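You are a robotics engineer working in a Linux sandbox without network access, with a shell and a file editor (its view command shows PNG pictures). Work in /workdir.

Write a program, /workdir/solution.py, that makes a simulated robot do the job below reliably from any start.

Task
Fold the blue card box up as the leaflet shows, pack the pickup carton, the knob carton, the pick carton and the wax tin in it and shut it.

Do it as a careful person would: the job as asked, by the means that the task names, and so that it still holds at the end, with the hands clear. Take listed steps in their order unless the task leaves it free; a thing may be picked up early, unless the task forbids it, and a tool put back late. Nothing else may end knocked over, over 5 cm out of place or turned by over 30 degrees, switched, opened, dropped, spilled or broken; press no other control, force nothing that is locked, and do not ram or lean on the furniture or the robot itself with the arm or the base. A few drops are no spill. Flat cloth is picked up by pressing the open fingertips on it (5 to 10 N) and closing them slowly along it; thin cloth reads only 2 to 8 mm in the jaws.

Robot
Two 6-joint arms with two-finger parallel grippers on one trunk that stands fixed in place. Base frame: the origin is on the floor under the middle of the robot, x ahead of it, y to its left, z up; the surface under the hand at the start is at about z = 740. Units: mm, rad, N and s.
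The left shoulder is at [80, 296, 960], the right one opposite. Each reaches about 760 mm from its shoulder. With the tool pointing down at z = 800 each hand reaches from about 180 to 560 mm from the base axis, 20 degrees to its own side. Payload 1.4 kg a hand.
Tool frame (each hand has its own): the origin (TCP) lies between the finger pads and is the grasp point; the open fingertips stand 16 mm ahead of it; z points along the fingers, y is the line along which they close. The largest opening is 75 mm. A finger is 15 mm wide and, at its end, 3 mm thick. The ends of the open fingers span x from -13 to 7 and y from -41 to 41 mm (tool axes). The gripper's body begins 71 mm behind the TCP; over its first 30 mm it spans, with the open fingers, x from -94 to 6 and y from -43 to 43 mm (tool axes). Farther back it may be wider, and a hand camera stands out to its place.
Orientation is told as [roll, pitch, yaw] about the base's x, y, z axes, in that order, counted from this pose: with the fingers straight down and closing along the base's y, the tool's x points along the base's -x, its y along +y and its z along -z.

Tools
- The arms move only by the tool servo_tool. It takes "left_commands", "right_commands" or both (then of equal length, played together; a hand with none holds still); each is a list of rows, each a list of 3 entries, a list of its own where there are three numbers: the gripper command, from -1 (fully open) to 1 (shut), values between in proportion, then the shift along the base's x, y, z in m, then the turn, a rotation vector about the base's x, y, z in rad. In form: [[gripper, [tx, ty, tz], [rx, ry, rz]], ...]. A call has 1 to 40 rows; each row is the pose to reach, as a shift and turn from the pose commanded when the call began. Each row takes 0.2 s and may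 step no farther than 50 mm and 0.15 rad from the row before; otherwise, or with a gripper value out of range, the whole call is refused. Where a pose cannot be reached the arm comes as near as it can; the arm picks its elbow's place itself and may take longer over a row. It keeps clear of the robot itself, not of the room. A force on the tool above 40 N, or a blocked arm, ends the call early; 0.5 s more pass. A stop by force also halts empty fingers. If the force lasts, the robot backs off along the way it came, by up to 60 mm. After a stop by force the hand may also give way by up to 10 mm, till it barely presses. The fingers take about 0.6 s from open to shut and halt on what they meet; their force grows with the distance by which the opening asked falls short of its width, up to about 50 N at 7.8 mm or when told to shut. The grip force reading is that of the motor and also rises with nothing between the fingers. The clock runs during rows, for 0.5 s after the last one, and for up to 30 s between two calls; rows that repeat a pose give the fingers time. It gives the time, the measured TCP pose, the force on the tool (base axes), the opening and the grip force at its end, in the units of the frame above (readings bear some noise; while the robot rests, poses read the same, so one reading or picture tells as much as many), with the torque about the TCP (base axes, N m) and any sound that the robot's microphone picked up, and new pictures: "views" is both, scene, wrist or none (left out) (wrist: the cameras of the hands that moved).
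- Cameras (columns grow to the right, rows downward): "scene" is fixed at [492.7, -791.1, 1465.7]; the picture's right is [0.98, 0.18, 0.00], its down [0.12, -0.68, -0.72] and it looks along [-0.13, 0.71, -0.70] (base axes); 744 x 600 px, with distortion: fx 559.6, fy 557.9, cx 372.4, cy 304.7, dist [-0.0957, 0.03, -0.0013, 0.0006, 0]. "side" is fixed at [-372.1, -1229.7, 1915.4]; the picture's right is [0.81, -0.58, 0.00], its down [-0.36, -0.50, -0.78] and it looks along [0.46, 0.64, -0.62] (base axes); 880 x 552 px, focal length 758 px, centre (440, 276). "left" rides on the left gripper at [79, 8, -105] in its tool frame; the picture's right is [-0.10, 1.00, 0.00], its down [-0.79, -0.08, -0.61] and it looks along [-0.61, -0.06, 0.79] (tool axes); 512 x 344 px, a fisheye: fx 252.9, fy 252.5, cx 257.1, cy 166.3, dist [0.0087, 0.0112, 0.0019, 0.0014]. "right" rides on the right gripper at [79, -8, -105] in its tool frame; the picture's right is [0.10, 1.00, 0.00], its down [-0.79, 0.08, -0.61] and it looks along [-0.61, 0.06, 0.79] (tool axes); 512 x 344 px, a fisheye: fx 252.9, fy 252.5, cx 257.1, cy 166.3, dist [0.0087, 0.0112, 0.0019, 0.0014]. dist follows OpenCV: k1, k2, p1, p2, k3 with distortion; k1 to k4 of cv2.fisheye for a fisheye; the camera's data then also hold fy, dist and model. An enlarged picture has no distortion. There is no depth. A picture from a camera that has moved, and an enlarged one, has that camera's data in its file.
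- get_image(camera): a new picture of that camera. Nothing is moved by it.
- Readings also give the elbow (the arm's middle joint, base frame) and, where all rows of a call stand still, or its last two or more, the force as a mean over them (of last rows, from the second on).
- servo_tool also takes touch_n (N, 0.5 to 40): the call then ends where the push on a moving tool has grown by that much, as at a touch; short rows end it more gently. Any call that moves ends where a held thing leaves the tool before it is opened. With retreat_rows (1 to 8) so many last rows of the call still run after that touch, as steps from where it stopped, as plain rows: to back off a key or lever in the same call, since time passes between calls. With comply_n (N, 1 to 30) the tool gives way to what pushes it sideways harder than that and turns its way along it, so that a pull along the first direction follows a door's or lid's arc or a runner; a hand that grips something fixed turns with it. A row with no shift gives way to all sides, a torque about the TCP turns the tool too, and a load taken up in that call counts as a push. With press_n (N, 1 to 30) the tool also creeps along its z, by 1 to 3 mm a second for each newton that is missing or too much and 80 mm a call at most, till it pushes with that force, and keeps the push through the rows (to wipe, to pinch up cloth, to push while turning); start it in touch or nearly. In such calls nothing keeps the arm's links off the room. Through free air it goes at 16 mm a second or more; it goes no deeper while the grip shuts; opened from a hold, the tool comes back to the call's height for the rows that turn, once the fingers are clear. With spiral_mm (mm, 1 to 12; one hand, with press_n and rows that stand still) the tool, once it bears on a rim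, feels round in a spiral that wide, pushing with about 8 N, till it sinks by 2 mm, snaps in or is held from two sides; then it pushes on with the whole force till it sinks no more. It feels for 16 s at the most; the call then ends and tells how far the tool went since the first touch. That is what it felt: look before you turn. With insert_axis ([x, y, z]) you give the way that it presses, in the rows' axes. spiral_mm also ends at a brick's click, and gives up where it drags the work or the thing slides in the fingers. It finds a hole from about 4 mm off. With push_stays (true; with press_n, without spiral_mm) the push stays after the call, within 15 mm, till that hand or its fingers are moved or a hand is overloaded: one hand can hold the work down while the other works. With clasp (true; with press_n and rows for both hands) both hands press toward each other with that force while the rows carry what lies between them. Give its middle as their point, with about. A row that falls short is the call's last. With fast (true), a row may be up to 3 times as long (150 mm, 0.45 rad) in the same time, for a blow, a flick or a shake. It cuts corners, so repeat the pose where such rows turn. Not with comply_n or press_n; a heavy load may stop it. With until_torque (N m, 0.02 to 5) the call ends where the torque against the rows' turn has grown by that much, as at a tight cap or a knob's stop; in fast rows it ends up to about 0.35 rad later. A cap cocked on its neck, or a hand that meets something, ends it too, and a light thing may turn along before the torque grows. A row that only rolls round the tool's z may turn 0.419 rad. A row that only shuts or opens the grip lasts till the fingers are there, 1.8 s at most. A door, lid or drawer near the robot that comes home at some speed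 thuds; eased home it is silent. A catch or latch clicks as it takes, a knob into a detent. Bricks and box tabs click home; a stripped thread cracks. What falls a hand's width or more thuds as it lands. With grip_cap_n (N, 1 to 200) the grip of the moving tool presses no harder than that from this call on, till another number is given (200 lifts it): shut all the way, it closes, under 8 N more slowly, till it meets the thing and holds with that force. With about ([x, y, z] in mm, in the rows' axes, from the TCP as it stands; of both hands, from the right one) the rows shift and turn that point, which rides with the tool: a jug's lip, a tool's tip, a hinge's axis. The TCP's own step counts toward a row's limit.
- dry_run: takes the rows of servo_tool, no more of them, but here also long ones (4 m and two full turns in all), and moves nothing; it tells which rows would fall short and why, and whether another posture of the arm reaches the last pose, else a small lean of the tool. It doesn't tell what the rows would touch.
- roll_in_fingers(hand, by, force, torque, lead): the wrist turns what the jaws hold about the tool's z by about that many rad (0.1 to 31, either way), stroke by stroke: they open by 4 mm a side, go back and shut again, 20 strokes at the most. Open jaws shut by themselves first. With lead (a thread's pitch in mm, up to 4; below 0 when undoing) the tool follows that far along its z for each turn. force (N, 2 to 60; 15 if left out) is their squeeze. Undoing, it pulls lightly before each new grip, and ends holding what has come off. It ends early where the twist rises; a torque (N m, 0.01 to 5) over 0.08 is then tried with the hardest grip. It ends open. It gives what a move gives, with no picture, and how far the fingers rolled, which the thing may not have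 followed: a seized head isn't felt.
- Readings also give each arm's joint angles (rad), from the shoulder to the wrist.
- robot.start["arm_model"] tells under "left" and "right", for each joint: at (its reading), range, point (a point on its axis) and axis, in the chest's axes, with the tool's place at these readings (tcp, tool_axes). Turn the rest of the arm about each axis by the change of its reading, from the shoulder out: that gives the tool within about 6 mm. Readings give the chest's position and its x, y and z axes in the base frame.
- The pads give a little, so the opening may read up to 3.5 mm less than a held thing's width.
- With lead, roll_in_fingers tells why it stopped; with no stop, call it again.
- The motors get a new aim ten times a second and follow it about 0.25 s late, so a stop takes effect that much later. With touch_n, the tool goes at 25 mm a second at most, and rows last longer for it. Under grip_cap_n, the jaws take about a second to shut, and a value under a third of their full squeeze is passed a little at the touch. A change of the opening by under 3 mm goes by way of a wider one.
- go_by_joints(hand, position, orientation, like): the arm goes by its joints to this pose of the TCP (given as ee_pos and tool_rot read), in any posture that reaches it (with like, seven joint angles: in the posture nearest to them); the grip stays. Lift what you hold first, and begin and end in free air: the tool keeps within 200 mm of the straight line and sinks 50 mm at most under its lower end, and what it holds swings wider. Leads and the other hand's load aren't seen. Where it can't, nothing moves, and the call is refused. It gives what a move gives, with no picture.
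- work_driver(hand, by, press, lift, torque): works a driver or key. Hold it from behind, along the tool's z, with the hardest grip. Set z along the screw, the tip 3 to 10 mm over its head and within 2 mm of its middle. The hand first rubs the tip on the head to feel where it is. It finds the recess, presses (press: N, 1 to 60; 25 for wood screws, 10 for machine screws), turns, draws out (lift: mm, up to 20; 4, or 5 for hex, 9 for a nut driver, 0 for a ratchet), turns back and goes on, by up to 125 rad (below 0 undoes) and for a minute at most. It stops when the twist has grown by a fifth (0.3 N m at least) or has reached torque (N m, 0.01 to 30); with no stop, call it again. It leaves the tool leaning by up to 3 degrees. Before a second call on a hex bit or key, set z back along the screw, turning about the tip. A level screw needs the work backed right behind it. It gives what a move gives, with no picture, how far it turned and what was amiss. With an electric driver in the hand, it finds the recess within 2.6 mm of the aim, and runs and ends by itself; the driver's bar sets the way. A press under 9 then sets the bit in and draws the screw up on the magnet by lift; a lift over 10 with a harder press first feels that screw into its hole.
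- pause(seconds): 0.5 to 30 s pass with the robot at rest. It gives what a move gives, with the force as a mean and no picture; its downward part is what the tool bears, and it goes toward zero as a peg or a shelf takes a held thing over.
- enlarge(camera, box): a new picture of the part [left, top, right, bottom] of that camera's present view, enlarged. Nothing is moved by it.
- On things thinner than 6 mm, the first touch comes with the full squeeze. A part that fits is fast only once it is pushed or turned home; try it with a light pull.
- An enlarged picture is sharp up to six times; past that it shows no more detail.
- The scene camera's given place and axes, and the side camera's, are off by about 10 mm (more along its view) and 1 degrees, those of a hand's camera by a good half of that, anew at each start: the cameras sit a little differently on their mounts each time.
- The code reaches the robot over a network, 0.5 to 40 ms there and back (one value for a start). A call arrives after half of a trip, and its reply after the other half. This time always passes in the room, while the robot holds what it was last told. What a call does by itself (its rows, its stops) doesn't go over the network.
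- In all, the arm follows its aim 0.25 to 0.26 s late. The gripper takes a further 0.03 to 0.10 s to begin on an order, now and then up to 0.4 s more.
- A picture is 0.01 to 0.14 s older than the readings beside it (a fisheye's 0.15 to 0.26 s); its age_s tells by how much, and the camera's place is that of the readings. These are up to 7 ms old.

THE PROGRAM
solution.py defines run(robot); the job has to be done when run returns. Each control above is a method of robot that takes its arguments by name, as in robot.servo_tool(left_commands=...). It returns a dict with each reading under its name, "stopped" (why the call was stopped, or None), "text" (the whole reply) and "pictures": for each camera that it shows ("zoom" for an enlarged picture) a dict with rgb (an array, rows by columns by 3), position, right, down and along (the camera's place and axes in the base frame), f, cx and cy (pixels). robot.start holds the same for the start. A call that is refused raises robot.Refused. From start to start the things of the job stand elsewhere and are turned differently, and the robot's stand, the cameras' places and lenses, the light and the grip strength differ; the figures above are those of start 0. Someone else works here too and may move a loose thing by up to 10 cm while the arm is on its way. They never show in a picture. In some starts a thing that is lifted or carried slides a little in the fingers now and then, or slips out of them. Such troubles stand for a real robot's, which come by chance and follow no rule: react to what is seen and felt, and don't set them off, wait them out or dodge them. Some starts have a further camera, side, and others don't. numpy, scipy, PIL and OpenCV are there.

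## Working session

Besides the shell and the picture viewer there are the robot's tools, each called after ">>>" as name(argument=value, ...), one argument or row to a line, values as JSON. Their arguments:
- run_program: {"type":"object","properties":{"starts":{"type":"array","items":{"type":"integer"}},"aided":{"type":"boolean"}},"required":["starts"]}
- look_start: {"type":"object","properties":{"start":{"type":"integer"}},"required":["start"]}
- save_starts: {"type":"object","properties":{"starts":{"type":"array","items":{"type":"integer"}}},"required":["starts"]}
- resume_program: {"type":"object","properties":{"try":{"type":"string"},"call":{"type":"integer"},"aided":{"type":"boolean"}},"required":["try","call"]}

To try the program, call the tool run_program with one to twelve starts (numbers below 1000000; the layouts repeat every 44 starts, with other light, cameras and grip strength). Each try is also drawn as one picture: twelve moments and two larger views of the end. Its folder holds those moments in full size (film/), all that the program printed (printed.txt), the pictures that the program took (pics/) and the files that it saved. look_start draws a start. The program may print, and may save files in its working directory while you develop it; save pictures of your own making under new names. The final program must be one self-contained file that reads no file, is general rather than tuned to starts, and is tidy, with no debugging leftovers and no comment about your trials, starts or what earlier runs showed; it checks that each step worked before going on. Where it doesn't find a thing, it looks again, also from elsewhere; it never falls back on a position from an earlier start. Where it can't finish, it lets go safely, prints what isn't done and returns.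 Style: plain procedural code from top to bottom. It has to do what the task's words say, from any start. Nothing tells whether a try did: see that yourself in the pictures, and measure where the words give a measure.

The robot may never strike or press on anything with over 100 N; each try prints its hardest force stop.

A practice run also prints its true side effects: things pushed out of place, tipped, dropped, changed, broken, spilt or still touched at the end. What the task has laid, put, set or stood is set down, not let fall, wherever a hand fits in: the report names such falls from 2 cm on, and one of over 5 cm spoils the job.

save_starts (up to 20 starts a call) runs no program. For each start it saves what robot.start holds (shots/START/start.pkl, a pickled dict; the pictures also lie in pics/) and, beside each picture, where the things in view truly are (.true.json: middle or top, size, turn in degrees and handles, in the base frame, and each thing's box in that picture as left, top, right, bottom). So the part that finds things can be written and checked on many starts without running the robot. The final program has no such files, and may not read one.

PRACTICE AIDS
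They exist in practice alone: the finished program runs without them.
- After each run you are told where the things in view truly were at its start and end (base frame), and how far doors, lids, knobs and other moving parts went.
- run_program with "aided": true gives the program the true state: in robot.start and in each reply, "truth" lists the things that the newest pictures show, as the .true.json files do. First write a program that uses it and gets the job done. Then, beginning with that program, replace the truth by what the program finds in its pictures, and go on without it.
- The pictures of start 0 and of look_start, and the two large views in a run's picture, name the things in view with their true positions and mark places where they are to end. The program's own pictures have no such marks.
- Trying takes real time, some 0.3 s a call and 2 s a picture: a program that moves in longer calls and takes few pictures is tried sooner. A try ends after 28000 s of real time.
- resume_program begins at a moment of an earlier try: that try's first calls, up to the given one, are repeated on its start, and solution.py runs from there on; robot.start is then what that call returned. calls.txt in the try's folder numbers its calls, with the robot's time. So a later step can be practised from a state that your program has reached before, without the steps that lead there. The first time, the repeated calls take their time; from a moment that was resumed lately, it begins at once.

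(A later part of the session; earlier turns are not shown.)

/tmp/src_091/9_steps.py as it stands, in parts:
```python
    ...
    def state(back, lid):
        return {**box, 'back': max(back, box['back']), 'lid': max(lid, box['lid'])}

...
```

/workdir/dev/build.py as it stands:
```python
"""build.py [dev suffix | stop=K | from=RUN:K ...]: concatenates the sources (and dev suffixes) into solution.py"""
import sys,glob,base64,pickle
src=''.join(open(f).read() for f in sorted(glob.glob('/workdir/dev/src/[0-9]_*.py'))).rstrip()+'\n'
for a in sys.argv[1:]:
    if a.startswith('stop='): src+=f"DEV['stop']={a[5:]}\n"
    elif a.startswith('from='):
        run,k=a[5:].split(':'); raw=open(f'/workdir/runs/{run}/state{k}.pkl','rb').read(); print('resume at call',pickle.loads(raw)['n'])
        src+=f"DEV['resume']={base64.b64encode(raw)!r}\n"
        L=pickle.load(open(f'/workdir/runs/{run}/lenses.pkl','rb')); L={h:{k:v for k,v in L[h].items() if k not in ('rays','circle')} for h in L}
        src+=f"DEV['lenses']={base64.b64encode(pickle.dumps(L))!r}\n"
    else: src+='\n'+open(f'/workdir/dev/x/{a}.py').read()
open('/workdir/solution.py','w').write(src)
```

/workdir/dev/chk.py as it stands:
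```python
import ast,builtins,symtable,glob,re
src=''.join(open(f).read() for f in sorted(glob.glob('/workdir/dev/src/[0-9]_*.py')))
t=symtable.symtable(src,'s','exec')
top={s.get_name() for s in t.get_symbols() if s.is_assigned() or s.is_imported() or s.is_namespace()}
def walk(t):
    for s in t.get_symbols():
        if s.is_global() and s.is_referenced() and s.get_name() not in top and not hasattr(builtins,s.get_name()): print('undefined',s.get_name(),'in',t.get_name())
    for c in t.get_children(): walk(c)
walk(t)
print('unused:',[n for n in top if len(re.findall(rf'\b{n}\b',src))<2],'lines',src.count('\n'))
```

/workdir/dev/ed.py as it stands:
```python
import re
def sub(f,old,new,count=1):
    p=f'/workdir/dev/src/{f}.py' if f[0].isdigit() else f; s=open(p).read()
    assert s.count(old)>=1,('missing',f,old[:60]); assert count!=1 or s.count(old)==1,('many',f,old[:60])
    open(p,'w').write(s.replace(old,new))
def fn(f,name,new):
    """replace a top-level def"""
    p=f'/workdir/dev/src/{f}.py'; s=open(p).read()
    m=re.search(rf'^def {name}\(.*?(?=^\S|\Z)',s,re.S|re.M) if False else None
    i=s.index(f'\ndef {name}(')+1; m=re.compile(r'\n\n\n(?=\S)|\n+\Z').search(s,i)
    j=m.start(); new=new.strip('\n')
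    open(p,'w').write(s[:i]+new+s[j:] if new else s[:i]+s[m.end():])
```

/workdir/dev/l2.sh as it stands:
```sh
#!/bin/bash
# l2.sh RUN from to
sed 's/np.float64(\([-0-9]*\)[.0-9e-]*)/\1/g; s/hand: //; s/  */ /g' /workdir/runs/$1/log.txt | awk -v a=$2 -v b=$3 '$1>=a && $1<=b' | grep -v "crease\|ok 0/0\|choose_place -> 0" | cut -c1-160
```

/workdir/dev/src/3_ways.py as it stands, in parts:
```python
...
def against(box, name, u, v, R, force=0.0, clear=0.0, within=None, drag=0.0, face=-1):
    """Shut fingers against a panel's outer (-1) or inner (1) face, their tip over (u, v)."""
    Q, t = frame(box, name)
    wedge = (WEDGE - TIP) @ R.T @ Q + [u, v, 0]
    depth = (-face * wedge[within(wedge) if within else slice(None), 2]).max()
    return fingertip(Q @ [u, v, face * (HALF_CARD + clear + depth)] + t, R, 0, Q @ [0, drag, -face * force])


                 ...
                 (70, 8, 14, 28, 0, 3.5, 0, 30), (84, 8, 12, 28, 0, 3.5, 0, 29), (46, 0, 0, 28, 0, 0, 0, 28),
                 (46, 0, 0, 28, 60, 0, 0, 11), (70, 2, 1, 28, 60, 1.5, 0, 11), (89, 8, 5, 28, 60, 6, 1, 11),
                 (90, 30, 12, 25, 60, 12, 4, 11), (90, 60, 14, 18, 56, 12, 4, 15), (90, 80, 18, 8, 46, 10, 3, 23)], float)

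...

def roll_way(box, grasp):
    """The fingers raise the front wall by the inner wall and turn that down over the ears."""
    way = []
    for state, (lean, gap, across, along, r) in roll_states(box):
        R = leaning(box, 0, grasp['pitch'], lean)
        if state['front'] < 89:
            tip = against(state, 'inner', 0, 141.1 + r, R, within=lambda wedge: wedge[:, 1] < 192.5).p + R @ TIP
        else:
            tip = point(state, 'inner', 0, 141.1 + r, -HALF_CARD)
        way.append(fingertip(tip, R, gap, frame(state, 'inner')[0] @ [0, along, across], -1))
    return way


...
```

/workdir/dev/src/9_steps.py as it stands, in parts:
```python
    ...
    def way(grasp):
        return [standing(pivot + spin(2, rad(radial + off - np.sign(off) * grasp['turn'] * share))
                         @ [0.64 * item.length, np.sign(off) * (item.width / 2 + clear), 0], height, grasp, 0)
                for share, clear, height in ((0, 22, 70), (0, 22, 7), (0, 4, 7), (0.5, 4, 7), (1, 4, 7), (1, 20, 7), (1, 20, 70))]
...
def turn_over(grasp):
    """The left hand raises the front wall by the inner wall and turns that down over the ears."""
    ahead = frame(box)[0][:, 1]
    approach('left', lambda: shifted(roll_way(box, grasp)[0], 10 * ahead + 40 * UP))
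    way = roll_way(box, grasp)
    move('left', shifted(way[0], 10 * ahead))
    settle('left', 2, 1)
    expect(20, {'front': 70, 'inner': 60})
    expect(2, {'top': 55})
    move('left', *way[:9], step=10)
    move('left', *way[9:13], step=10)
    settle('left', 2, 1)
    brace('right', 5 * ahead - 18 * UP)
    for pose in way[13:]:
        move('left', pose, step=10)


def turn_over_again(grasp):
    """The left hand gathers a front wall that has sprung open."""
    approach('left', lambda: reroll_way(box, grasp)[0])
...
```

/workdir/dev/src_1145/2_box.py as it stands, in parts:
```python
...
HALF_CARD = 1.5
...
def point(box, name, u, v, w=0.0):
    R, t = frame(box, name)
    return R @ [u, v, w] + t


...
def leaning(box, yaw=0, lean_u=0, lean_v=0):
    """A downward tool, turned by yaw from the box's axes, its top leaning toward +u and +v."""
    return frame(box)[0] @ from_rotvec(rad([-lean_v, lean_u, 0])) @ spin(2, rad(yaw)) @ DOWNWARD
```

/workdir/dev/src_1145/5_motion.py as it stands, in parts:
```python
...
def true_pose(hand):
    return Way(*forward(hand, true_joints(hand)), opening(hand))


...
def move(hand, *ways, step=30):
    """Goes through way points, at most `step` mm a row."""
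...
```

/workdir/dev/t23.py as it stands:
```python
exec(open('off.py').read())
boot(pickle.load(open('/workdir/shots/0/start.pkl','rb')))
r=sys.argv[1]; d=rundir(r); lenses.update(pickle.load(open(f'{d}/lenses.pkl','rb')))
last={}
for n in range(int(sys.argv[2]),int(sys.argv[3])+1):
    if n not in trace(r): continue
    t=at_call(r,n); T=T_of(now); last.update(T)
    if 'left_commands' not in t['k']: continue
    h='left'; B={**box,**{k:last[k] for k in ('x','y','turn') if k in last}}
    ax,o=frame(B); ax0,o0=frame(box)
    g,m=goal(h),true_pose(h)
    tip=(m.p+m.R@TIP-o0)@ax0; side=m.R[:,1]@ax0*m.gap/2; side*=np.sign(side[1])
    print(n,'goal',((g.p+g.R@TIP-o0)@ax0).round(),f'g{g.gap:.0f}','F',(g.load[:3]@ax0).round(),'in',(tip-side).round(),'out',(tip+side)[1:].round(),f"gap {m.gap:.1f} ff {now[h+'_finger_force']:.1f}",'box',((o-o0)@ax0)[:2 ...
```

```bash
cd /workdir/dev; python3 t23.py 109_start25 322 362; cat ../runs/109_start25/log.txt | cut -c1-150
```

```text
322 goal [ 0. 75. 86.] g0 F [-0. -3. -2.] in [-0. 69. 90.] out [69. 90.] gap 0.0 ff 42.8 box [10. -4.] -1 FW=86 WT=8 IW=32 FE+=90 FE-=89 S+=92 S-=90
323 goal [  1. 164.  34.] g60 F [0. 0. 0.] in [ -0. 140.  47.] out [193.  19.] gap 60.2 ff 0.0 box [10. -4.] -1 FW=45 WT=2 IW=21 FE+=88 FE-=87 S+=92 S-=90
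324 goal [  1. 164.  34.] g60 F [0. 0. 0.] in [ -2. 139.  45.] out [192.  17.] gap 60.2 ff 0.1 box [10. -4.] -1 FW=45 WT=2 IW=21 FE+=88 FE-=87 S+=92 S-=90
326 goal [  1. 147.  46.] g60 F [ 0. -1.  0.] in [ -2. 120.  55.] out [173.  27.] gap 60.0 ff 0.1 box [10. -4.] -1 FW=56 WT=2 IW=21 FE+=89 FE-=87 S+=92 S-=90
327 goal [  1. 133.  53.] g60 F [ 0. -1. -0.] in [ -2. 107.  62.] out [160.  35.] gap 60.0 ff 0.0 box [10. -4.] -1 FW=69 WT=2 IW=21 FE+=89 FE-=88 S+=92 S-=90
328 goal [  1. 120.  57.] g60 F [ 0. -4. -1.] in [-3. 89. 68.] out [142.  40.] gap 60.0 ff 0.0 box [10. -4.] -1 FW=84 WT=2 IW=21 FE+=90 FE-=89 S+=92 S-=90
329 goal [  1. 104.  56.] g60 F [ 0. -6. -2.] in [-3. 79. 69.] out [132.  41.] gap 59.8 ff 0.1 box [10. -4.] -1 FW=90 WT=6 IW=22 FE+=90 FE-=90 S+=92 S-=90
330 goal [  1. 100.  55.] g60 F [-0. -8. -5.] in [-4. 76. 68.] out [130.  41.] gap 59.8 ff 0.1 box [10. -4.] -1 FW=91 WT=10 IW=27 FE+=94 FE-=94 S+=92 S-=89
331 goal [ 1. 97. 53.] g60 F [-0. -9. -8.] in [-4. 73. 66.] out [127.  41.] gap 59.8 ff 0.1 box [10. -4.] -1 FW=91 WT=14 IW=32 FE+=108 FE-=108 S+=92 S-=89
332 goal [ 1. 91. 52.] g58 F [  0.  -7. -11.] in [-5. 74. 65.] out [128.  45.] gap 57.8 ff 0.1 box [10. -4.] -1 FW=91 WT=16 IW=32 FE+=109 FE-=109 S+=92 S-=89
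333 goal [ 0. 87. 49.] g56 F [ -0.  -4. -12.] in [-5. 74. 64.] out [128.  48.] gap 55.7 ff 0.1 box [10. -4.] -1 FW=91 WT=19 IW=33 FE+=109 FE-=108 S+=92 S-=89
334 goal [ 0. 81. 46.] g51 F [ -0.  -1. -12.] in [-5. 75. 63.] out [124.  54.] gap 50.6 ff 0.0 box [10. -4.] -1 FW=91 WT=20 IW=34 FE+=107 FE-=107 S+=92 S-=89
335 goal [ 0. 76. 42.] g46 F [ -0.   2. -10.] in [-4. 76. 64.] out [121.  60.] gap 45.4 ff 0.1 box [10. -4.] -1 FW=91 WT=20 IW=34 FE+=106 FE-=106 S+=92 S-=89
336 goal [-0. 67. 26.] g32 F [ 0.  0. -9.] in [-4. 70. 57.] out [102.  59.] gap 32.2 ff 0.1 box [10. -4.] -1 FW=91 WT=65 IW=33 FE+=103 FE-=102 S+=91 S-=89
337 goal [-0. 67. 18.] g32 F [  0.   0. -12.] in [-4. 69. 54.] out [101.  55.] gap 31.9 ff 0.1 box [10. -4.] -1 FW=91 WT=78 IW=25 FE+=103 FE-=103 S+=91 S-=89
338 goal [-0. 67. 18.] g32 F [  0.   0. -16.] in [-6. 70. 51.] out [102.  53.] gap 31.9 ff 0.1 box [10. -4.] -1 FW=91 WT=79 IW=24 FE+=103 FE-=103 S+=91 S-=90
339 goal [-0. 67. 18.] g32 F [  0.   0. -20.] in [-4. 71. 60.] out [104.  62.] gap 32.4 ff 0.1 box [10. -4.] -1 FW=91 WT=73 IW=23 FE+=94 FE-=94 S+=91 S-=91
342 goal [-3. 89. 64.] g75 F [0. 0. 0.] in [-3. 62. 63.] out [137.  68.] gap 74.4 ff 0.1 box [10. -4.] -1 FW=90 WT=66 IW=25 FE+=90 FE-=90 S+=91 S-=91
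344 goal [ -3. 100.  91.] g75 F [0. 0. 0.] in [-4. 67. 85.] out [141.  92.] gap 74.4 ff 0.0 box [10. -4.] -1 FW=74 WT=50 IW=22 FE+=89 FE-=89 S+=91 S-=91
 300   587 == 3 the front wall cpu 0
 300   587 roll_front
 300   587  crease inner None (375 -120 2) 7
 300   587    choose_place -> 0 (389 -117 -7) 0s
 300   587   make_room -> P(6 {hand: left, pitch: -6} (0, -50)) 0s
 300   587  seat +
 303   597    look#50r ok 92/94 389(-7) -117(+7) -7(+2)
 306   602  seat -
 309   612    look#51l ok 120/126 389(-12) -118(+7) -8(+2) S+=92/92
 313   617  hold_down right 0 -50 . 14
 316   627    look#52r ok 116/130 390(-11) -117(+8) -8(+2) S-=93/92
 320   634   look#53l ok 98/111 392(-9) -119(+5) -9(+1)
 339   656  STOP stopped in row 2 (left hand): the arm was blocked (hand on something outside); the commanded pose is now the measured one
 341   659  !! Setback stopped in row 2 (left hand): the arm was blocked (hand on something outside); the commanded pose is now the measured one
 341   659 back_off
```

```bash
cd /workdir/dev; cat > /tmp/e.py <<'E'
exec(open('ed.py').read())
sub('3_ways',"""(46, 0, 0, 28, 60, 0, 0, 11), (70, 2, 1, 28, 60, 1.5, 0, 11), (89, 8, 5, 28, 60, 6, 1, 11),
                 (90, 30, 12, 25, 60, 12, 4, 11), (90, 60, 14, 18, 56, 12, 4, 15), (90, 80, 18, 8, 46, 10, 3, 23)]""",
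"""(46, 0, 0, 28, 60, 0, 0, 19), (70, 2, 1, 28, 60, 1.5, 0, 19), (89, 8, 5, 28, 60, 6, 2, 19),
                 (90, 28, 14, 25, 60, 11, 5, 19), (90, 58, 16, 18, 56, 11, 5, 22), (90, 80, 20, 8, 46, 10, 3.5, 26)]""")
E
python3 /tmp/e.py; python3 build.py log two stop=4 from=106_start25:3
```

```text
resume at call 300
```

>>> resume_program(
  try="106_start25",
  call=300,
  aided=true,
)

```text
start 25: the program ran to its end; ended at 712 s after 75 calls; force stops 0; side effects: none; picture: runs/110_start25/film.png
truly, at the start (base frame, mm): blue card box middle [476.0, 53.0, 741.0], turned 176.0 degrees; pickup carton middle [700.0, 235.0, 753.0], turned -63.0 degrees; blue card box inside top [476.0, 52.0, 743.0], turned 176.0 degrees; knob carton middle [596.0, 315.0, 752.0], turned -89.0 degrees; pick carton middle [525.0, 343.0, 749.0], turned -76.0 degrees; wax tin middle [351.0, 288.0, 749.0], turned 91.0 degrees; blue card box right back ear middle [340.0, -44.0, 741.0], turned to 0.0 degrees (shut 90.0, open 0.0); blue card box right side middle [348.0, 63.0, 741.0], turned to -0.0 degrees (shut 90.0, open 0.0); blue card box right lid wing middle [343.0, -151.0, 741.0], turned to 0.0 degrees (shut 90.0, open 0.0); new roller middle [438.0, 410.0, 758.0], turned -70.0 degrees; blue card box right front ear middle [357.0, 171.0, 741.0], turned to -0.0 degrees (shut 90.0, open 0.0); blue card box back wall middle [468.0, -54.0, 741.0], turned to 0.0 degrees (shut 90.0, open 0.0); crank middle [453.0, 535.0, 805.0], turned -90.0 degrees; blue card box inner wall middle [489.0, 221.0, 741.0], turned to 0.0 degrees (shut 90.0, open 0.0); blue card box lid middle [460.0, -157.0, 741.0], turned to 0.0 degrees (shut 90.0, open 0.0); red thumb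 nut middle [453.0, 570.0, 813.0], turned -90.0 degrees
truly, at the end (base frame, mm): blue card box middle [400.0, -136.0, 741.0], turned 170.0 degrees; pickup carton middle [700.0, 235.0, 753.0], turned -63.0 degrees; blue card box inside top [400.0, -137.0, 743.0], turned 170.0 degrees; knob carton middle [596.0, 315.0, 752.0], turned -89.0 degrees; pick carton middle [525.0, 343.0, 749.0], turned -76.0 degrees; wax tin middle [351.0, 288.0, 749.0], turned 91.0 degrees; blue card box lid flap middle [346.0, -441.0, 742.0], turned to 0.0 degrees (shut 90.0, open 0.0); blue card box right lid wing middle [247.0, -326.0, 742.0], turned to 0.1 degrees (shut 90.0, open 0.0); blue card box lid middle [363.0, -344.0, 741.0], turned to -0.0 degrees (shut 90.0, open 0.0); gold dome knob middle [373.0, -509.0, 749.0], turned -90.0 degrees; new roller middle [438.0, 410.0, 758.0], turned -70.0 degrees; crank middle [453.0, 535.0, 805.0], turned -90.0 degrees; red thumb nut middle [453.0, 570.0, 813.0], turned -90.0 degrees; blue card box right back ear middle [266.0, -215.0, 768.0], turned to -35.6 degrees (shut 90.0, open 0.0); gold dome knob middle [373.0, -561.0, 749.0], turned -90.0 degrees; white spacer middle [453.0, 570.0, 802.0], turned -93.0 degrees
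truly, parts that move: blue card box right back ear turns from 90 (shut) to 0 (open) degrees: 0 at the start, -35.7 to 0 on the way, -35.6 at the end; blue card box right side turns from 90 (shut) to 0 (open) degrees: -0 at the start, -0 to 92 on the way, 90.3 at the end; blue card box right lid wing turns from 90 (shut) to 0 (open) degrees: 0 at the start, 0 to 0.1 on the way, 0.1 at the end; blue card box right front ear turns from 90 (shut) to 0 (open) degrees: -0 at the start, -0 to 94.1 on the way, 89.6 at the end; blue card box back wall turns from 90 (shut) to 0 (open) degrees: 0 at the start, -0.5 to 0.1 on the way, -0 at the end; blue card box inner wall turns from 90 (shut) to 0 (open) degrees: 0 at the start, 0 to 109.4 on the way, 85.4 at the end; blue card box lid turns from 90 (shut) to 0 (open) degrees: 0 at the start, -0.2 to 0.1 on the way, -0 at the end; blue card box front wall turns from 90 (shut) to 0 (open) degrees: -0 at the start, -0 to 90.6 on the way, 89.5 at the end
reached 4
```

```bash
cd /workdir/dev; python3 t23.py 110_start25 326 372; tail -22 ../runs/110_start25/log.txt | cut -c1-150
```

```text
326 goal [  1. 148.  54.] g60 F [-0. -1.  0.] in [ -2. 123.  65.] out [176.  37.] gap 60.0 ff 0.1 box [11. -4.] -1 FW=55 WT=2 IW=21 FE+=89 FE-=88 S+=92 S-=90
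327 goal [  1. 133.  61.] g60 F [-0. -1. -0.] in [ -1. 106.  73.] out [159.  45.] gap 60.0 ff 0.0 box [11. -4.] -1 FW=69 WT=2 IW=21 FE+=89 FE-=89 S+=92 S-=90
328 goal [  1. 118.  64.] g60 F [ 0. -4. -0.] in [-1. 84. 83.] out [136.  54.] gap 60.0 ff 0.1 box [11. -4.] -1 FW=85 WT=3 IW=21 FE+=90 FE-=89 S+=92 S-=90
329 goal [  1. 100.  63.] g60 F [ 0. -6. -1.] in [-1. 68. 81.] out [120.  51.] gap 60.0 ff 0.0 box [11. -4.] -1 FW=90 WT=9 IW=30 FE+=90 FE-=90 S+=92 S-=90
330 goal [ 1. 94. 61.] g60 F [ 0. -8. -4.] in [-2. 62. 76.] out [115.  48.] gap 59.8 ff 0.1 box [11. -4.] -1 FW=91 WT=15 IW=39 FE+=92 FE-=92 S+=92 S-=90
331 goal [ 1. 90. 57.] g60 F [  0. -10.  -7.] in [-3. 49. 71.] out [103.  44.] gap 60.0 ff 0.1 box [11. -4.] -1 FW=91 WT=35 IW=39 FE+=94 FE-=94 S+=92 S-=90
332 goal [ 1. 84. 54.] g58 F [-0. -8. -9.] in [-4. 41. 59.] out [94. 36.] gap 57.8 ff 0.0 box [11. -4.] -1 FW=91 WT=54 IW=41 FE+=93 FE-=93 S+=92 S-=90
333 goal [ 0. 80. 49.] g56 F [  0.  -5. -11.] in [-4. 42. 46.] out [96. 28.] gap 56.4 ff 0.3 box [11. -4.] -1 FW=90 WT=68 IW=45 FE+=90 FE-=90 S+=92 S-=90
334 goal [ 0. 76. 45.] g51 F [  0.  -1. -11.] in [-7. 53. 28.] out [102.  18.] gap 50.6 ff 1.3 box [11. -4.] -1 FW=88 WT=97 IW=44 FE+=90 FE-=90 S+=91 S-=90
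335 goal [ 0. 74. 40.] g46 F [ -0.   2. -10.] in [-6. 59. 25.] out [105.  20.] gap 45.8 ff 0.8 box [11. -4.] -1 FW=89 WT=97 IW=52 FE+=90 FE-=90 S+=91 S-=90
336 goal [-0. 67. 26.] g32 F [ 0.  0. -9.] in [-8. 54.  7.] out [85.  7.] gap 31.9 ff 2.0 box [11. -3.] -1 FW=89 WT=97 IW=57 FE+=90 FE-=90 S+=91 S-=90
337 goal [-0. 67. 18.] g32 F [  0.   0. -12.] in [-7. 53.  5.] out [85.  5.] gap 31.7 ff 1.2 box [11. -3.] -1 FW=89 WT=97 IW=57 FE+=90 FE-=90 S+=91 S-=90
340 goal [ 0. 76. 17.] g14 F [ 0.  0. -2.] in [-6. 68.  8.] out [82.  8.] gap 13.9 ff 0.1 box [10. -8.] -1 FW=90 WT=70 IW=109 FE+=90 FE-=90 S+=91 S-=90
344 goal [ 0. 76. 17.] g14 F [ 0.  0. -2.] in [-4. 70.  8.] out [84.  8.] gap 13.9 ff 0.0 box [10. -8.] -1 FW=90 WT=70 IW=109 FE+=90 FE-=90 S+=91 S-=90
345 goal [ 0. 76. 17.] g0 F [ 0.  0. -2.] in [-4. 73.  8.] out [81.  8.] gap 8.4 ff 56.1 box [11. -7.] -1 FW=90 WT=71 IW=109 FE+=90 FE-=90 S+=91 S-=90
346 goal [ 0. 76. 17.] g8 F [ 0.  0. -2.] in [-4. 73.  8.] out [82.  8.] gap 8.9 ff 16.3 box [10. -7.] -1 FW=90 WT=71 IW=109 FE+=90 FE-=90 S+=91 S-=90
347 goal [ 0. 79.  4.] g8 F [  0.   0. -24.] in [-8. 74. -0.] out [83. -0.] gap 8.9 ff 16.2 box [10. -7.] -1 FW=90 WT=73 IW=107 FE+=90 FE-=90 S+=91 S-=90
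348 goal [ 0. 79.  4.] g11 F [  0.   0. -24.] in [-8. 73.  0.] out [84.  0.] gap 11.3 ff 1.1 box [11. -6.] -1 FW=90 WT=74 IW=106 FE+=90 FE-=90 S+=91 S-=90
349 goal [ 0. 79.  4.] g0 F [  0.   0. -24.] in [-8. 73.  0.] out [82.  0.] gap 8.4 ff 56.6 box [11. -6.] -1 FW=90 WT=74 IW=106 FE+=90 FE-=90 S+=91 S-=90
350 goal [ 0. 79.  4.] g7 F [  0.   0. -24.] in [-7. 73.  1.] out [82.  1.] gap 8.9 ff 18.2 box [11. -6.] -1 FW=90 WT=74 IW=106 FE+=90 FE-=90 S+=91 S-=90
352 goal [ 0. 79.  4.] g12 F [  0.   0. -24.] in [-7. 73.  0.] out [85.  0.] gap 12.0 ff 0.9 box [11. -6.] -1 FW=90 WT=74 IW=106 FE+=90 FE-=90 S+=91 S-=90
354 goal [-0. 77.  4.] g12 F [0. 0. 0.] in [-4. 72.  7.] out [84.  7.] gap 11.8 ff 0.0 box [11. -5.] -1 FW=90 WT=76 IW=103 FE+=90 FE-=90 S+=91 S-=90
355 goal [-0. 77.  4.] g75 F [0. 0. 0.] in [-3. 47.  7.] out [122.   9.] gap 74.9 ff 0.1 box [ 11. -16.] -1 FW=90 WT=77 IW=102 FE+=90 FE-=90 S-=90
356 goal [-0. 77. 79.] g75 F [0. 0. 0.] in [ 2. 44. 75.] out [119.  76.] gap 74.9 ff 0.0 box [ 11. -16.] -1 FW=90 WT=77 IW=102 FE+=90 FE-=90 S-=90
357 goal [-51. 105. 147.] g75 F [0. 0. 0.] in [-52.  68. 146.] out [142. 146.] gap 74.9 ff 0.0 box [ 11. -16.] -1 FW=90 WT=77 IW=102 FE-=90
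358 goal [-51. 105. 147.] g75 F [0. 0. 0.] in [-52.  67. 146.] out [142. 146.] gap 74.9 ff 0.0 box [ 11. -16.] -1 FW=90 WT=77 IW=102 FE-=90
361 goal [-205.  510.  232.] g75 F [0. 0. 0.] in [-199.  471.  231.] out [545. 231.] gap 74.9 ff 0.0 box [  5. -10.] -1 FW=90 WT=77 IW=102 FE+=90 FE-=90 S+=91 S-=90
371 goal [-205.  510.  231.] g75 F [0. 0. 0.] in [-198.  472.  230.] out [546. 230.] gap 74.9 ff 0.1 box [ 6. -9.] -1 FW=90 WT=94 IW=85 FE+=90 FE-=90 S+=91 S-=90
 300   587 == 3 the front wall cpu 0
 300   587 roll_front
 300   587  crease inner None (375 -120 2) 7
 300   587    choose_place -> 0 (389 -117 -7) 0s
 300   587   make_room -> P(6 {hand: left, pitch: -6} (0, -50)) 0s
 300   587  seat +
 303   597    look#50r ok 92/95 389(-7) -117(+7) -7(+2)
 307   602  seat -
 310   612    look#51l ok 119/127 389(-12) -118(+6) -8(+2) S+=92/92
 314   618  hold_down right 0 -50 . 14
 317   627    look#52r ok 112/128 390(-11) -117(+7) -8(+2) S-=93/92
 321   634   look#53l ok 106/114 391(-10) -118(+6) -9(+1)
 340   660   STOP stopped in row 5 (left hand): the held thing left the tool; the commanded pose is now the measured one
 354   678   squeeze_front -> True 0s
 356   681 press_front 0
 358   683   front_stands -> True 0s
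 360   686   look#54r ok 126/158 396(-4) -125(+11) -9(+1) WT=80/77
 363   695   look#55r ok 60/95 395(-5) -126(+10) -9(+1) WT=80/77
 367   697  TEXT 02], [0.0, 1.0, 0.0], [-0.0002, 0.0, 1.0]] heard: click, click
 370   704 back_off
```

```bash
cd /workdir/dev; cat > /tmp/e.py <<'E'
exec(open('ed.py').read())
sub('3_ways',"""(46, 0, 0, 28, 60, 0, 0, 19), (70, 2, 1, 28, 60, 1.5, 0, 19), (89, 8, 5, 28, 60, 6, 2, 19),
                 (90, 28, 14, 25, 60, 11, 5, 19),""","""(46, 0, 0, 28, 60, 0, 0, 17), (70, 2, 1, 28, 60, 1.5, 0, 17), (89, 8, 5, 28, 60, 6, 1.7, 17),
                 (90, 28, 14, 25, 60, 11, 5, 18),""")
sub('3_ways',"def roll_way(box, grasp):","def roll_way(box, grasp, farther=0):")
sub('3_ways',"""        R = leaning(box, 0, grasp['pitch'], lean)
        if state['front'] < 89:
            tip = against(state, 'inner', 0, 141.1 + r, R,""","""        R, v = leaning(box, 0, grasp['pitch'], lean), 141.1 + r + farther
        if state['front'] < 89:
            tip = against(state, 'inner', 0, v, R,""")
sub('3_ways',"tip = point(state, 'inner', 0, 141.1 + r, -HALF_CARD)","tip = point(state, 'inner', 0, v, -HALF_CARD)")
sub('9_steps',"""    for pose in way[13:]:
        move('left', pose, step=10)
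""","""    for pose in way[13:]:
        move('left', pose, step=10)
    if true_pose('left').p[2] > way[-1].p[2] + 9:  # the finger has stuck on the ridge
        for pose in roll_way(box, grasp, 11)[15:]:
            move('left', pose, step=10)
""")
E
python3 /tmp/e.py; python3 build.py log; python3 chk.py; cat mockall.sh; timeout 100 ./mockall.sh 3 10 | tail -8; python3 build.py log
```

```text
unused: ['run'] lines 2682
#!/bin/bash
export OMP_NUM_THREADS=1 OPENBLAS_NUM_THREADS=1
echo "$@" | tr ' ' '\n' | xargs -P2 -I{} sh -c 'python3 /workdir/dev/mock2.py {} 1 > /tmp/mock{}.txt 2>&1'
for s in "$@"; do f=/tmp/mock$s.txt; echo "$s: moves $(grep -c move_box $f) aside $(grep -c put_aside $f) drag $(grep -c drag_nearer $f) tight $(grep -c TIGHT $f) setb $(grep -c '!! Set' $f) | $(tail -1 $f | sed -E 's/ +/ /g' | cut -c1-110)"; done
3: moves 5 aside 2 drag 0 tight 1 setb 0 |  519 995 DONE cpu 62
10: moves 2 aside 3 drag 0 tight 0 setb 0 |  505 987 DONE cpu 78
```

>>> run_program(
  starts=[28,29,30,31],
  aided=false,
)

```text
start 28: the program ran to its end; ended at 1145 s after 607 calls; force stops 0; side effects: none; picture: runs/111_start28/film.png
truly, at the start (base frame, mm): blue card box middle [451.0, -55.0, 741.0], turned 155.0 degrees; pickup carton middle [568.0, 186.0, 753.0], turned -80.0 degrees; blue card box inside top [450.0, -57.0, 743.0], turned 155.0 degrees; knob carton middle [674.0, 211.0, 752.0], turned 99.0 degrees; pick carton middle [494.0, 202.0, 749.0], turned 179.0 degrees; wax tin middle [310.0, 234.0, 749.0], turned -117.0 degrees; blue card box right back ear middle [289.0, -97.0, 741.0], turned to 0.0 degrees (shut 90.0, open 0.0); blue card box right side middle [335.0, 0.0, 741.0], turned to -0.0 degrees (shut 90.0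, open 0.0); blue card box back wall middle [405.0, -153.0, 741.0], turned to 0.0 degrees (shut 90.0, open 0.0); new roller middle [388.0, 310.0, 758.0], turned -70.0 degrees; blue card box right lid wing middle [253.0, -198.0, 741.0], turned to 0.0 degrees (shut 90.0, open 0.0); blue card box lid middle [361.0, -246.0, 741.0], turned to -0.0 degrees (shut 90.0, open 0.0); crank middle [403.0, 435.0, 805.0], turned -90.0 degrees; blue card box right front ear middle [382.0, 97.0, 741.0], turned to -0.0 degrees (shut 90.0, open 0.0); red thumb nut middle [403.0, 470.0, 813.0], turned -90.0 degrees; small black nut middle [426.0, 437.0, 779.0], turned -90.0 degrees
truly, at the end (base frame, mm): blue card box middle [356.0, -63.0, 741.0], turned -172.0 degrees; pickup carton middle [359.0, -53.0, 756.0], turned -82.0 degrees; blue card box inside top [356.0, -65.0, 743.0], turned -172.0 degrees; knob carton middle [689.0, 239.0, 752.0], turned 74.0 degrees; pick carton middle [494.0, 202.0, 749.0], turned 179.0 degrees; wax tin middle [310.0, 234.0, 749.0], turned -117.0 degrees; blue card box right back ear middle [294.0, -145.0, 767.0], turned to 100.3 degrees (shut 90.0, open 0.0); blue card box right side middle [255.0, -77.0, 768.0], turned to 91.1 degrees (shut 90.0, open 0.0); blue card box right lid wing middle [289.0, -279.0, 795.0], turned to 95.6 degrees (shut 90.0, open 0.0); blue card box back wall middle [370.0, -169.0, 748.0], turned to 15.0 degrees (shut 90.0, open 0.0); blue card box wall top middle [345.0, 15.0, 795.0], turned to 90.0 degrees (shut 90.0, open 0.0); blue card box left back ear middle [438.0, -132.0, 768.0], turned to 87.0 degrees (shut 90.0, open 0.0); blue card box right front ear middle [274.0, 5.0, 767.0], turned to 89.6 degrees (shut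 90.0, open 0.0); blue card box lid middle [384.0, -268.0, 774.0], turned to -0.5 degrees (shut 90.0, open 0.0); blue card box inner wall middle [345.0, 11.0, 768.0], turned to 89.2 degrees (shut 90.0, open 0.0); blue card box front wall middle [344.0, 18.0, 768.0], turned to 89.5 degrees (shut 90.0, open 0.0)
truly, parts that move: blue card box right back ear turns from 90 (shut) to 0 (open) degrees: 0 at the start, -78.8 to 172 on the way, 100.3 at the end; blue card box right side turns from 90 (shut) to 0 (open) degrees: -0 at the start, -0 to 161.3 on the way, 91.1 at the end; blue card box back wall turns from 90 (shut) to 0 (open) degrees: 0 at the start, -0.7 to 15 on the way, 15 at the end; blue card box right lid wing turns from 90 (shut) to 0 (open) degrees: 0 at the start, 0 to 166 on the way, 95.6 at the end; blue card box lid turns from 90 (shut) to 0 (open) degrees: -0 at the start, -0.5 to 0.2 on the way, -0.5 at the end; blue card box right front ear turns from 90 (shut) to 0 (open) degrees: -0 at the start, -78.9 to 161.5 on the way, 89.6 at the end; blue card box left lid wing turns from 90 (shut) to 0 (open) degrees: 0 at the start, 0 to 164.6 on the way, 94.7 at the end; blue card box lid flap turns from 90 (shut) to 0 (open) degrees: -0 at the start, -0 to 95.7 on the way, 53.8 at the end
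FAILED in 7 the knob carton is out of reach

start 29: the program ran to its end; ended at 1599 s after 889 calls; force stops 0; side effects: none; picture: runs/111_start29/film.png
truly, at the start (base frame, mm): blue card box middle [491.0, -161.0, 741.0], turned 178.0 degrees; pickup carton middle [518.0, 197.0, 753.0], turned -91.0 degrees; blue card box inside top [491.0, -162.0, 743.0], turned 178.0 degrees; knob carton middle [710.0, 309.0, 752.0], turned -106.0 degrees; pick carton middle [534.0, 373.0, 749.0], turned -131.0 degrees; wax tin middle [391.0, 173.0, 749.0], turned 8.0 degrees; blue card box right front ear middle [366.0, -49.0, 741.0], turned to -0.0 degrees (shut 90.0, open 0.0); blue card box right side middle [362.0, -157.0, 741.0], turned to 0.0 degrees (shut 90.0, open 0.0); new roller middle [438.0, 410.0, 758.0], turned -70.0 degrees; blue card box right back ear middle [359.0, -264.0, 741.0], turned to 0.0 degrees (shut 90.0, open 0.0); blue card box front wall middle [494.0, -52.0, 741.0], turned to -0.0 degrees (shut 90.0, open 0.0); blue card box wall top middle [495.0, -23.0, 741.0], turned to 0.0 degrees (shut 90.0, open 0.0); blue card box inner wall middle [496.0, 7.0, 741.0], turned to 0.0 degrees (shut 90.0, open 0.0); crank middle [453.0, 535.0, 805.0], turned -90.0 degrees; small black nut middle [476.0, 537.0, 779.0], turned -90.0 degrees; red thumb nut middle [453.0, 570.0, 813.0], turned -90.0 degrees
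truly, at the end (base frame, mm): blue card box middle [372.0, -74.0, 741.0], turned -174.0 degrees; pickup carton middle [376.0, -69.0, 756.0], turned 97.0 degrees; blue card box inside top [372.0, -76.0, 743.0], turned -174.0 degrees; knob carton middle [430.0, -60.0, 755.0], turned 98.0 degrees; pick carton middle [316.0, -46.0, 752.0], turned -176.0 degrees; wax tin middle [318.0, -106.0, 752.0], turned 12.0 degrees; new roller middle [438.0, 410.0, 758.0], turned -70.0 degrees; gold dome knob middle [373.0, -509.0, 749.0], turned -90.0 degrees; crank middle [453.0, 535.0, 805.0], turned -90.0 degrees; gold dome knob middle [373.0, -561.0, 749.0], turned -90.0 degrees; tailpiece nut middle [433.0, -509.0, 747.0], turned -90.0 degrees; small black nut middle [476.0, 537.0, 779.0], turned -90.0 degrees; brass guide roller middle [476.0, 537.0, 767.0], turned -90.0 degrees; rusty roller middle [453.0, 570.0, 778.0], turned -90.0 degrees; gold dome knob middle [373.0, -613.0, 749.0], turned -90.0 degrees; tailpiece nut middle [433.0, -561.0, 747.0], turned -90.0 degrees
truly, parts that move: blue card box right front ear turns from 90 (shut) to 0 (open) degrees: -0 at the start, -60.8 to 160 on the way, 89.6 at the end; blue card box right side turns from 90 (shut) to 0 (open) degrees: 0 at the start, 0 to 158.2 on the way, 90.8 at the end; blue card box right back ear turns from 90 (shut) to 0 (open) degrees: 0 at the start, -61 to 172 on the way, 91.6 at the end; blue card box front wall turns from 90 (shut) to 0 (open) degrees: -0 at the start, -0.1 to 90.8 on the way, 89.5 at the end; blue card box wall top turns from 90 (shut) to 0 (open) degrees: 0 at the start, -0.7 to 97.6 on the way, 89.5 at the end; blue card box inner wall turns from 90 (shut) to 0 (open)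 degrees: 0 at the start, 0 to 111.2 on the way, 89.7 at the end; blue card box right lid wing turns from 90 (shut) to 0 (open) degrees: 0 at the start, 0 to 160.8 on the way, 92.5 at the end; blue card box lid turns from 90 (shut) to 0 (open) degrees: -0 at the start, -0.7 to 94.5 on the way, 94.5 at the end
reached 9

start 30: the program ran to its end; ended at 1381 s after 774 calls; force stops 0; side effects: none; picture: runs/111_start30/film.png
truly, at the start (base frame, mm): blue card box middle [424.0, -346.0, 741.0], turned -176.0 degrees; pickup carton middle [408.0, 2.0, 753.0], turned -164.0 degrees; blue card box inside top [424.0, -348.0, 743.0], turned -176.0 degrees; knob carton middle [272.0, 47.0, 752.0], turned 7.0 degrees; pick carton middle [426.0, 121.0, 749.0], turned 114.0 degrees; wax tin middle [519.0, -26.0, 749.0], turned -96.0 degrees; red thumb nut middle [353.0, 370.0, 813.0], turned -90.0 degrees; crank middle [353.0, 335.0, 805.0], turned -90.0 degrees; small black nut middle [376.0, 403.0, 779.0], turned -90.0 degrees; rusty roller middle [353.0, 370.0, 778.0], turned -90.0 degrees; small black nut middle [376.0, 337.0, 779.0], turned -90.0 degrees; brass guide roller middle [376.0, 403.0, 767.0], turned -90.0 degrees; brass guide roller middle [376.0, 337.0, 767.0], turned -90.0 degrees; blue card box front wall middle [416.0, -238.0, 741.0], turned to -0.0 degrees (shut 90.0, open 0.0); blue card box wall top middle [413.0, -208.0, 741.0], turned to 0.0 degrees (shut 90.0, open 0.0); blue card box right front ear middle [288.0, -249.0, 741.0], turned to -0.0 degrees (shut 90.0, open 0.0)
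truly, at the end (base frame, mm): blue card box middle [369.0, -72.0, 741.0], turned -174.0 degrees; pickup carton middle [372.0, -52.0, 756.0], turned 95.0 degrees; blue card box inside top [369.0, -73.0, 743.0], turned -174.0 degrees; knob carton middle [429.0, -57.0, 755.0], turned 97.0 degrees; pick carton middle [314.0, -44.0, 752.0], turned -175.0 degrees; wax tin middle [322.0, -103.0, 752.0], turned -49.0 degrees; red thumb nut middle [353.0, 370.0, 813.0], turned -90.0 degrees; white spacer middle [353.0, 370.0, 802.0], turned -93.0 degrees; crank middle [353.0, 335.0, 805.0], turned -90.0 degrees; rusty roller middle [353.0, 370.0, 778.0], turned -90.0 degrees; small black nut middle [376.0, 337.0, 779.0], turned -90.0 degrees; brass guide roller middle [376.0, 337.0, 767.0], turned -90.0 degrees; scrap tray middle [368.0, 570.0, 754.0], turned -90.0 degrees; new roller middle [338.0, 210.0, 758.0], turned -70.0 degrees; blue card box right back ear middle [305.0, -157.0, 768.0], turned to 89.5 degrees (shut 90.0, open 0.0); blue card box back wall middle [378.0, -154.0, 768.0], turned to 87.9 degrees (shut 90.0, open 0.0)
truly, parts that move: blue card box front wall turns from 90 (shut) to 0 (open) degrees: -0 at the start, -0.3 to 90.7 on the way, 89.5 at the end; blue card box wall top turns from 90 (shut) to 0 (open) degrees: 0 at the start, -0.6 to 96.6 on the way, 90.1 at the end; blue card box right front ear turns from 90 (shut) to 0 (open) degrees: -0 at the start, -74.7 to 162.3 on the way, 89.6 at the end; blue card box right side turns from 90 (shut) to 0 (open) degrees: 0 at the start, 0 to 159.9 on the way, 89.7 at the end; blue card box inner wall turns from 90 (shut) to 0 (open) degrees: 0 at the start, -0.1 to 109.1 on the way, 89.1 at the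 end; blue card box right back ear turns from 90 (shut) to 0 (open) degrees: 0 at the start, -74.7 to 172 on the way, 89.5 at the end; blue card box right lid wing turns from 90 (shut) to 0 (open) degrees: 0 at the start, 0 to 170.8 on the way, 98 at the end; blue card box back wall turns from 90 (shut) to 0 (open) degrees: -0 at the start, -0.6 to 90.5 on the way, 87.9 at the end
reached 9

start 31: the program ran to its end; ended at 1115 s after 623 calls; force stops 0; side effects: none; picture: runs/111_start31/film.png
truly, at the start (base frame, mm): blue card box middle [357.0, -132.0, 741.0], turned 150.0 degrees; pickup carton middle [375.0, 191.0, 753.0], turned 3.0 degrees; blue card box inside top [356.0, -133.0, 743.0], turned 150.0 degrees; knob carton middle [528.0, 188.0, 752.0], turned 118.0 degrees; pick carton middle [271.0, 312.0, 749.0], turned -78.0 degrees; wax tin middle [280.0, 217.0, 749.0], turned 150.0 degrees; blue card box right side middle [246.0, -69.0, 741.0], turned to -0.0 degrees (shut 90.0, open 0.0); blue card box right front ear middle [299.0, 25.0, 741.0], turned to -0.0 degrees (shut 90.0, open 0.0); blue card box right back ear middle [193.0, -162.0, 741.0], turned to 0.0 degrees (shut 90.0, open 0.0); blue card box front wall middle [411.0, -38.0, 741.0], turned to -0.0 degrees (shut 90.0, open 0.0); blue card box wall top middle [425.0, -12.0, 741.0], turned to 0.0 degrees (shut 90.0, open 0.0); blue card box back wall middle [304.0, -226.0, 741.0], turned to -0.0 degrees (shut 90.0, open 0.0); blue card box inner wall middle [440.0, 14.0, 741.0], turned to 0.0 degrees (shut 90.0, open 0.0); blue card box right lid wing middle [149.0, -261.0, 741.0], turned to 0.0 degrees (shut 90.0, open 0.0); blue card box left side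 middle [469.0, -195.0, 741.0], turned to -0.0 degrees (shut 90.0, open 0.0); blue card box left front ear middle [522.0, -102.0, 741.0], turned to -0.0 degrees (shut 90.0, open 0.0)
truly, at the end (base frame, mm): blue card box middle [386.0, -53.0, 741.0], turned -171.0 degrees; pickup carton middle [387.0, -52.0, 756.0], turned -79.0 degrees; blue card box inside top [386.0, -55.0, 743.0], turned -171.0 degrees; knob carton middle [441.0, -39.0, 755.0], turned 103.0 degrees; pick carton middle [328.0, -31.0, 752.0], turned 9.0 degrees; wax tin middle [335.0, -92.0, 752.0], turned 104.0 degrees; crank middle [353.0, 485.0, 805.0], turned -90.0 degrees; red thumb nut middle [353.0, 520.0, 813.0], turned -90.0 degrees; white spacer middle [353.0, 520.0, 802.0], turned -93.0 degrees; small black nut middle [376.0, 487.0, 779.0], turned -90.0 degrees; new roller middle [338.0, 360.0, 758.0], turned -70.0 degrees; rusty roller middle [353.0, 520.0, 778.0], turned -90.0 degrees; brass guide roller middle [376.0, 487.0, 767.0], turned -90.0 degrees; brass guide roller middle [376.0, 553.0, 767.0], turned -90.0 degrees; gold dome knob middle [273.0, -559.0, 749.0], turned -90.0 degrees; tailpiece nut middle [333.0, -559.0, 747.0], turned -90.0 degrees
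truly, parts that move: blue card box right side turns from 90 (shut) to 0 (open) degrees: -0 at the start, -0 to 155 on the way, 89.7 at the end; blue card box right front ear turns from 90 (shut) to 0 (open) degrees: -0 at the start, -54 to 162.6 on the way, 89.6 at the end; blue card box right back ear turns from 90 (shut) to 0 (open) degrees: 0 at the start, -59.3 to 172 on the way, 89.5 at the end; blue card box front wall turns from 90 (shut) to 0 (open) degrees: -0 at the start, -0.1 to 90.9 on the way, 89.5 at the end; blue card box wall top turns from 90 (shut) to 0 (open) degrees: 0 at the start, -0.7 to 96.1 on the way, 91.9 at the end; blue card box back wall turns from 90 (shut) to 0 (open) degrees: -0 at the start, -0.5 to 90.5 on the way, 87.9 at the end; blue card box inner wall turns from 90 (shut) to 0 (open) degrees: 0 at the start, -0.2 to 110.2 on the way, 87.3 at the end; blue card box right lid wing turns from 90 (shut) to 0 (open) degrees: 0 at the start, 0 to 166.2 on the way, 95.5 at the end
reached 9
```

```bash
cd /workdir/dev; ./l2.sh 111_start28 0 14 | cut -c1-170 | tail -6; ./l2.sh 111_start28 530 607 | cut -c1-170; cd /workdir/runs; for d in 111_start29 111_start30 111_start31; do echo $d; grep -E "==|!!|STOP|BAD|would meet|put_aside|turn_item|Trace|click|thud|squeeze|stands" $d/log.txt | grep -v "held thing left" | sed 's/  */ /g' | cut -c1-110; done
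```

```text
 14 20 look#1r ok 180/185 464 -61 -25
 14 20 look#2l ok 162/164 464 -60 -25
 14 20 look#3r ok 126/131 466 -58 -26
 14 20 look#4r ok 93/93 466 -58 -26
 14 20 look#5l ok 105/107 465 -57 -25
 14 20 look#6l ok 138/139 465 -57 -25
 530 1022 look#84l ok 103/107 369 -61 8
 534 1028 look#85r ok 141/158 369 -61 8
 542 1044 look#86r ok 126/143 369 -62 8 BW=15 LID=-1 FL=55
 542 1044 == 7 packing cpu 123
 542 1044 pack pickup carton
 542 1044 put_aside pickup carton
 542 1044 plan_aside -> P(11 {left, yaw: 180, roll: 0, pitch: -34, ahead: 2, aside: 0, width: 46, straight: 180.0} None) [ 516. 308. -105.] 1s
 542 1044 pick_up pickup carton {left, yaw: 180, roll: 0, pitch: -34, ahead: 2, aside: 0, width: 46, straight: 180.0}
 542 1044 sight pickup carton
 544 1050 look#87l ok 35/37 369 -61 8
 544 1050 item pickup carton 0.92 [582. 192. 100.] None
 552 1061 put_down {left, yaw: 180, roll: 0, pitch: -34, ahead: 2, aside: 0, width: 46, straight: 180.0} . 0
 561 1079 sight pickup carton
 563 1083 look#88l ok 19/20 368 -60 8
 563 1083 item pickup carton 0.93 [515. 306. 75.] None
 563 1083 pick_up pickup carton {left, yaw: 0, roll: 0, pitch: -12, ahead: -0, aside: 0, width: 46, straight: 0.0}
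 565 1087 item pickup carton 0.93 [512. 311. 75.] None
 570 1094 put_down {left, yaw: 0, roll: 0, pitch: -12, ahead: -0, aside: 0, width: 46, straight: 0.0} . 3
 572 1101 look#90l ok 55/59 367 -58 8
 580 1110 look#91l ok 46/50 367 -57 8
 580 1110 item pickup carton 0.92 [373. -60. 98.] None
 580 1110 pack knob carton
 580 1110 put_aside knob carton
 580 1110 plan_aside -> P(14 {left, yaw: 280, roll: 0, pitch: -48, ahead: -12, aside: 1, width: 58, straight: 270.0} None) [528. 292. 75.] 1s
 580 1110 pick_up knob carton {left, yaw: 280, roll: 0, pitch: -48, ahead: -12, aside: 1, width: 58, straight: 270.0}
 580 1110 sight knob carton
 582 1115 item knob carton 0.96 [684. 222. 102.] None
 591 1126 !! Setback the fingers did not close on the knob carton
 591 1126 back_off
 597 1132 pack knob carton
 599 1135 look#93r ok 137/151 368 -59 8
 599 1135 put_aside knob carton
 599 1135 plan_aside -> P(12 {left, yaw: 290, roll: 0, pitch: -48, ahead: -12, aside: 1, width: 61, straight: 270.0} None) [528. 292. 75.] 2s
 599 1135 pick_up knob carton {left, yaw: 290, roll: 0, pitch: -48, ahead: -12, aside: 1, width: 61, straight: 270.0}
 599 1135 sight knob carton
 601 1139 item knob carton 0.97 [699. 249. 75.] None
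 601 1139 !! Setback the knob carton has been moved
 601 1139 back_off
 605 1143 pack knob carton
 607 1145 look#95r ok 162/164 368 -59 8
 607 1145 put_aside knob carton
 607 1145 plan_aside -> P(-99 None None) None 2s
 607 1145 turn_item knob carton
 607 1145 !! Failure the knob carton is out of reach
111_start29
 0 0 == 0 finding the things cpu 0
 27 54 == 1 the side walls cpu 8
 171 315 look#31r BAD 1/75 465 -95 -28 FE+=-35? BE+=-41?
 173 338 look#33r BAD 0/47 446 -91 -5 FE+=-35? BE+=-41?
 173 338 look#34r BAD 0/47 446 -91 -5 S+=78? FE+=-35? BE+=-41?
 175 342 !! Setback the box has been moved
 239 467 == 2 the front ears cpu 102
 364 693 == 3 the front wall cpu 133
 427 803 squeeze_front -> True 0s
 431 808 front_stands -> True 0s
 439 817 TEXT 02], [0.0, 1.0, 0.0], [-0.0002, 0.0, 1.0]] heard: click, click
 442 824 == 4 the back ears cpu 141
 488 920 == 5 the wings and the flap cpu 150
 679 1264 == 6 the back wall cpu 183
 707 1321 == 7 packing cpu 187
 726 1352 put_aside knob carton
 742 1375 put_aside knob carton
 753 1390 !! Setback the fingers did not close on the knob carton
 761 1399 put_aside knob carton
 763 1402 !! Setback the knob carton has been moved
 769 1409 put_aside knob carton
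 843 1520 == 8 shutting cpu 197
111_start30
 0 0 == 0 finding the things cpu 0
 27 62 == 1 the side walls cpu 7
 47 100 put_aside pickup carton .
 159 310 == 2 the front ears cpu 38
 159 310 put_aside knob carton .
 177 365 put_aside wax tin .
 289 558 == 3 the front wall cpu 103
 355 669 squeeze_front -> True 0s
 359 674 front_stands -> True 0s
 365 681 TEXT 02], [0.0, 1.0, 0.0], [-0.0002, 0.0, 1.0]] heard: click, click
 368 688 == 4 the back ears cpu 109
 412 784 == 5 the wings and the flap cpu 121
 466 880 TEXT ched as far as the arm can: row 2 (row 2: the arm would meet the other arm; short by 16.0 mm and
 468 887 !! Setback the arm fell short
 471 890 TEXT ched as far as the arm can: row 1 (row 1: the arm would meet the other arm; short by 8.0 mm and 
 475 893 TEXT ched as far as the arm can: row 1 (row 1: the arm would meet the other arm; short by 6.0 mm and 
 480 896 TEXT ched as far as the arm can: row 1 (row 1: the arm would meet the other arm; short by 32.0 mm and
 482 899 !! Setback the arm fell short
 485 902 TEXT ched as far as the arm can: row 1 (row 1: the arm would meet the other arm; short by 16.0 mm and
 488 904 TEXT ched as far as the arm can: row 1 (row 1: the arm would meet the other arm; short by 14.0 mm and
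 498 934 look#76r BAD 26/78 368 -56 8
 498 934 look#77r BAD 26/78 368 -56 8 BE+=84? W+=99? BE-=99?
 613 1128 == 6 the back wall cpu 158
 640 1182 == 7 packing cpu 162
 642 1188 look#100l BAD 4/39 370 -64 8
 678 1231 look#106l BAD 7/16 369 -57 8
 726 1298 == 8 shutting cpu 166
111_start31
 0 0 == 0 finding the things cpu 0
 27 61 == 1 the side walls cpu 8
 119 227 == 2 the front ears cpu 28
 186 363 == 3 the front wall cpu 42
 241 458 squeeze_front -> True 0s
 245 463 front_stands -> True 0s
 251 471 TEXT 02], [0.0, 1.0, 0.0], [-0.0002, 0.0, 1.0]] heard: click, click
 254 478 == 4 the back ears cpu 45
 301 577 == 5 the wings and the flap cpu 54
 400 745 look#61r BAD 0/30 374 -66 7 W-=17?
 454 845 STOP stopped in row 9 (left hand): the arm was blocked (hand on something outside); the commanded pos
 456 850 !! Setback stopped in row 9 (left hand): the arm was blocked (hand on something outside); the command
 483 892 == 6 the back wall cpu 82
 498 924 == 7 packing cpu 83
 573 1024 == 8 shutting cpu 85
```

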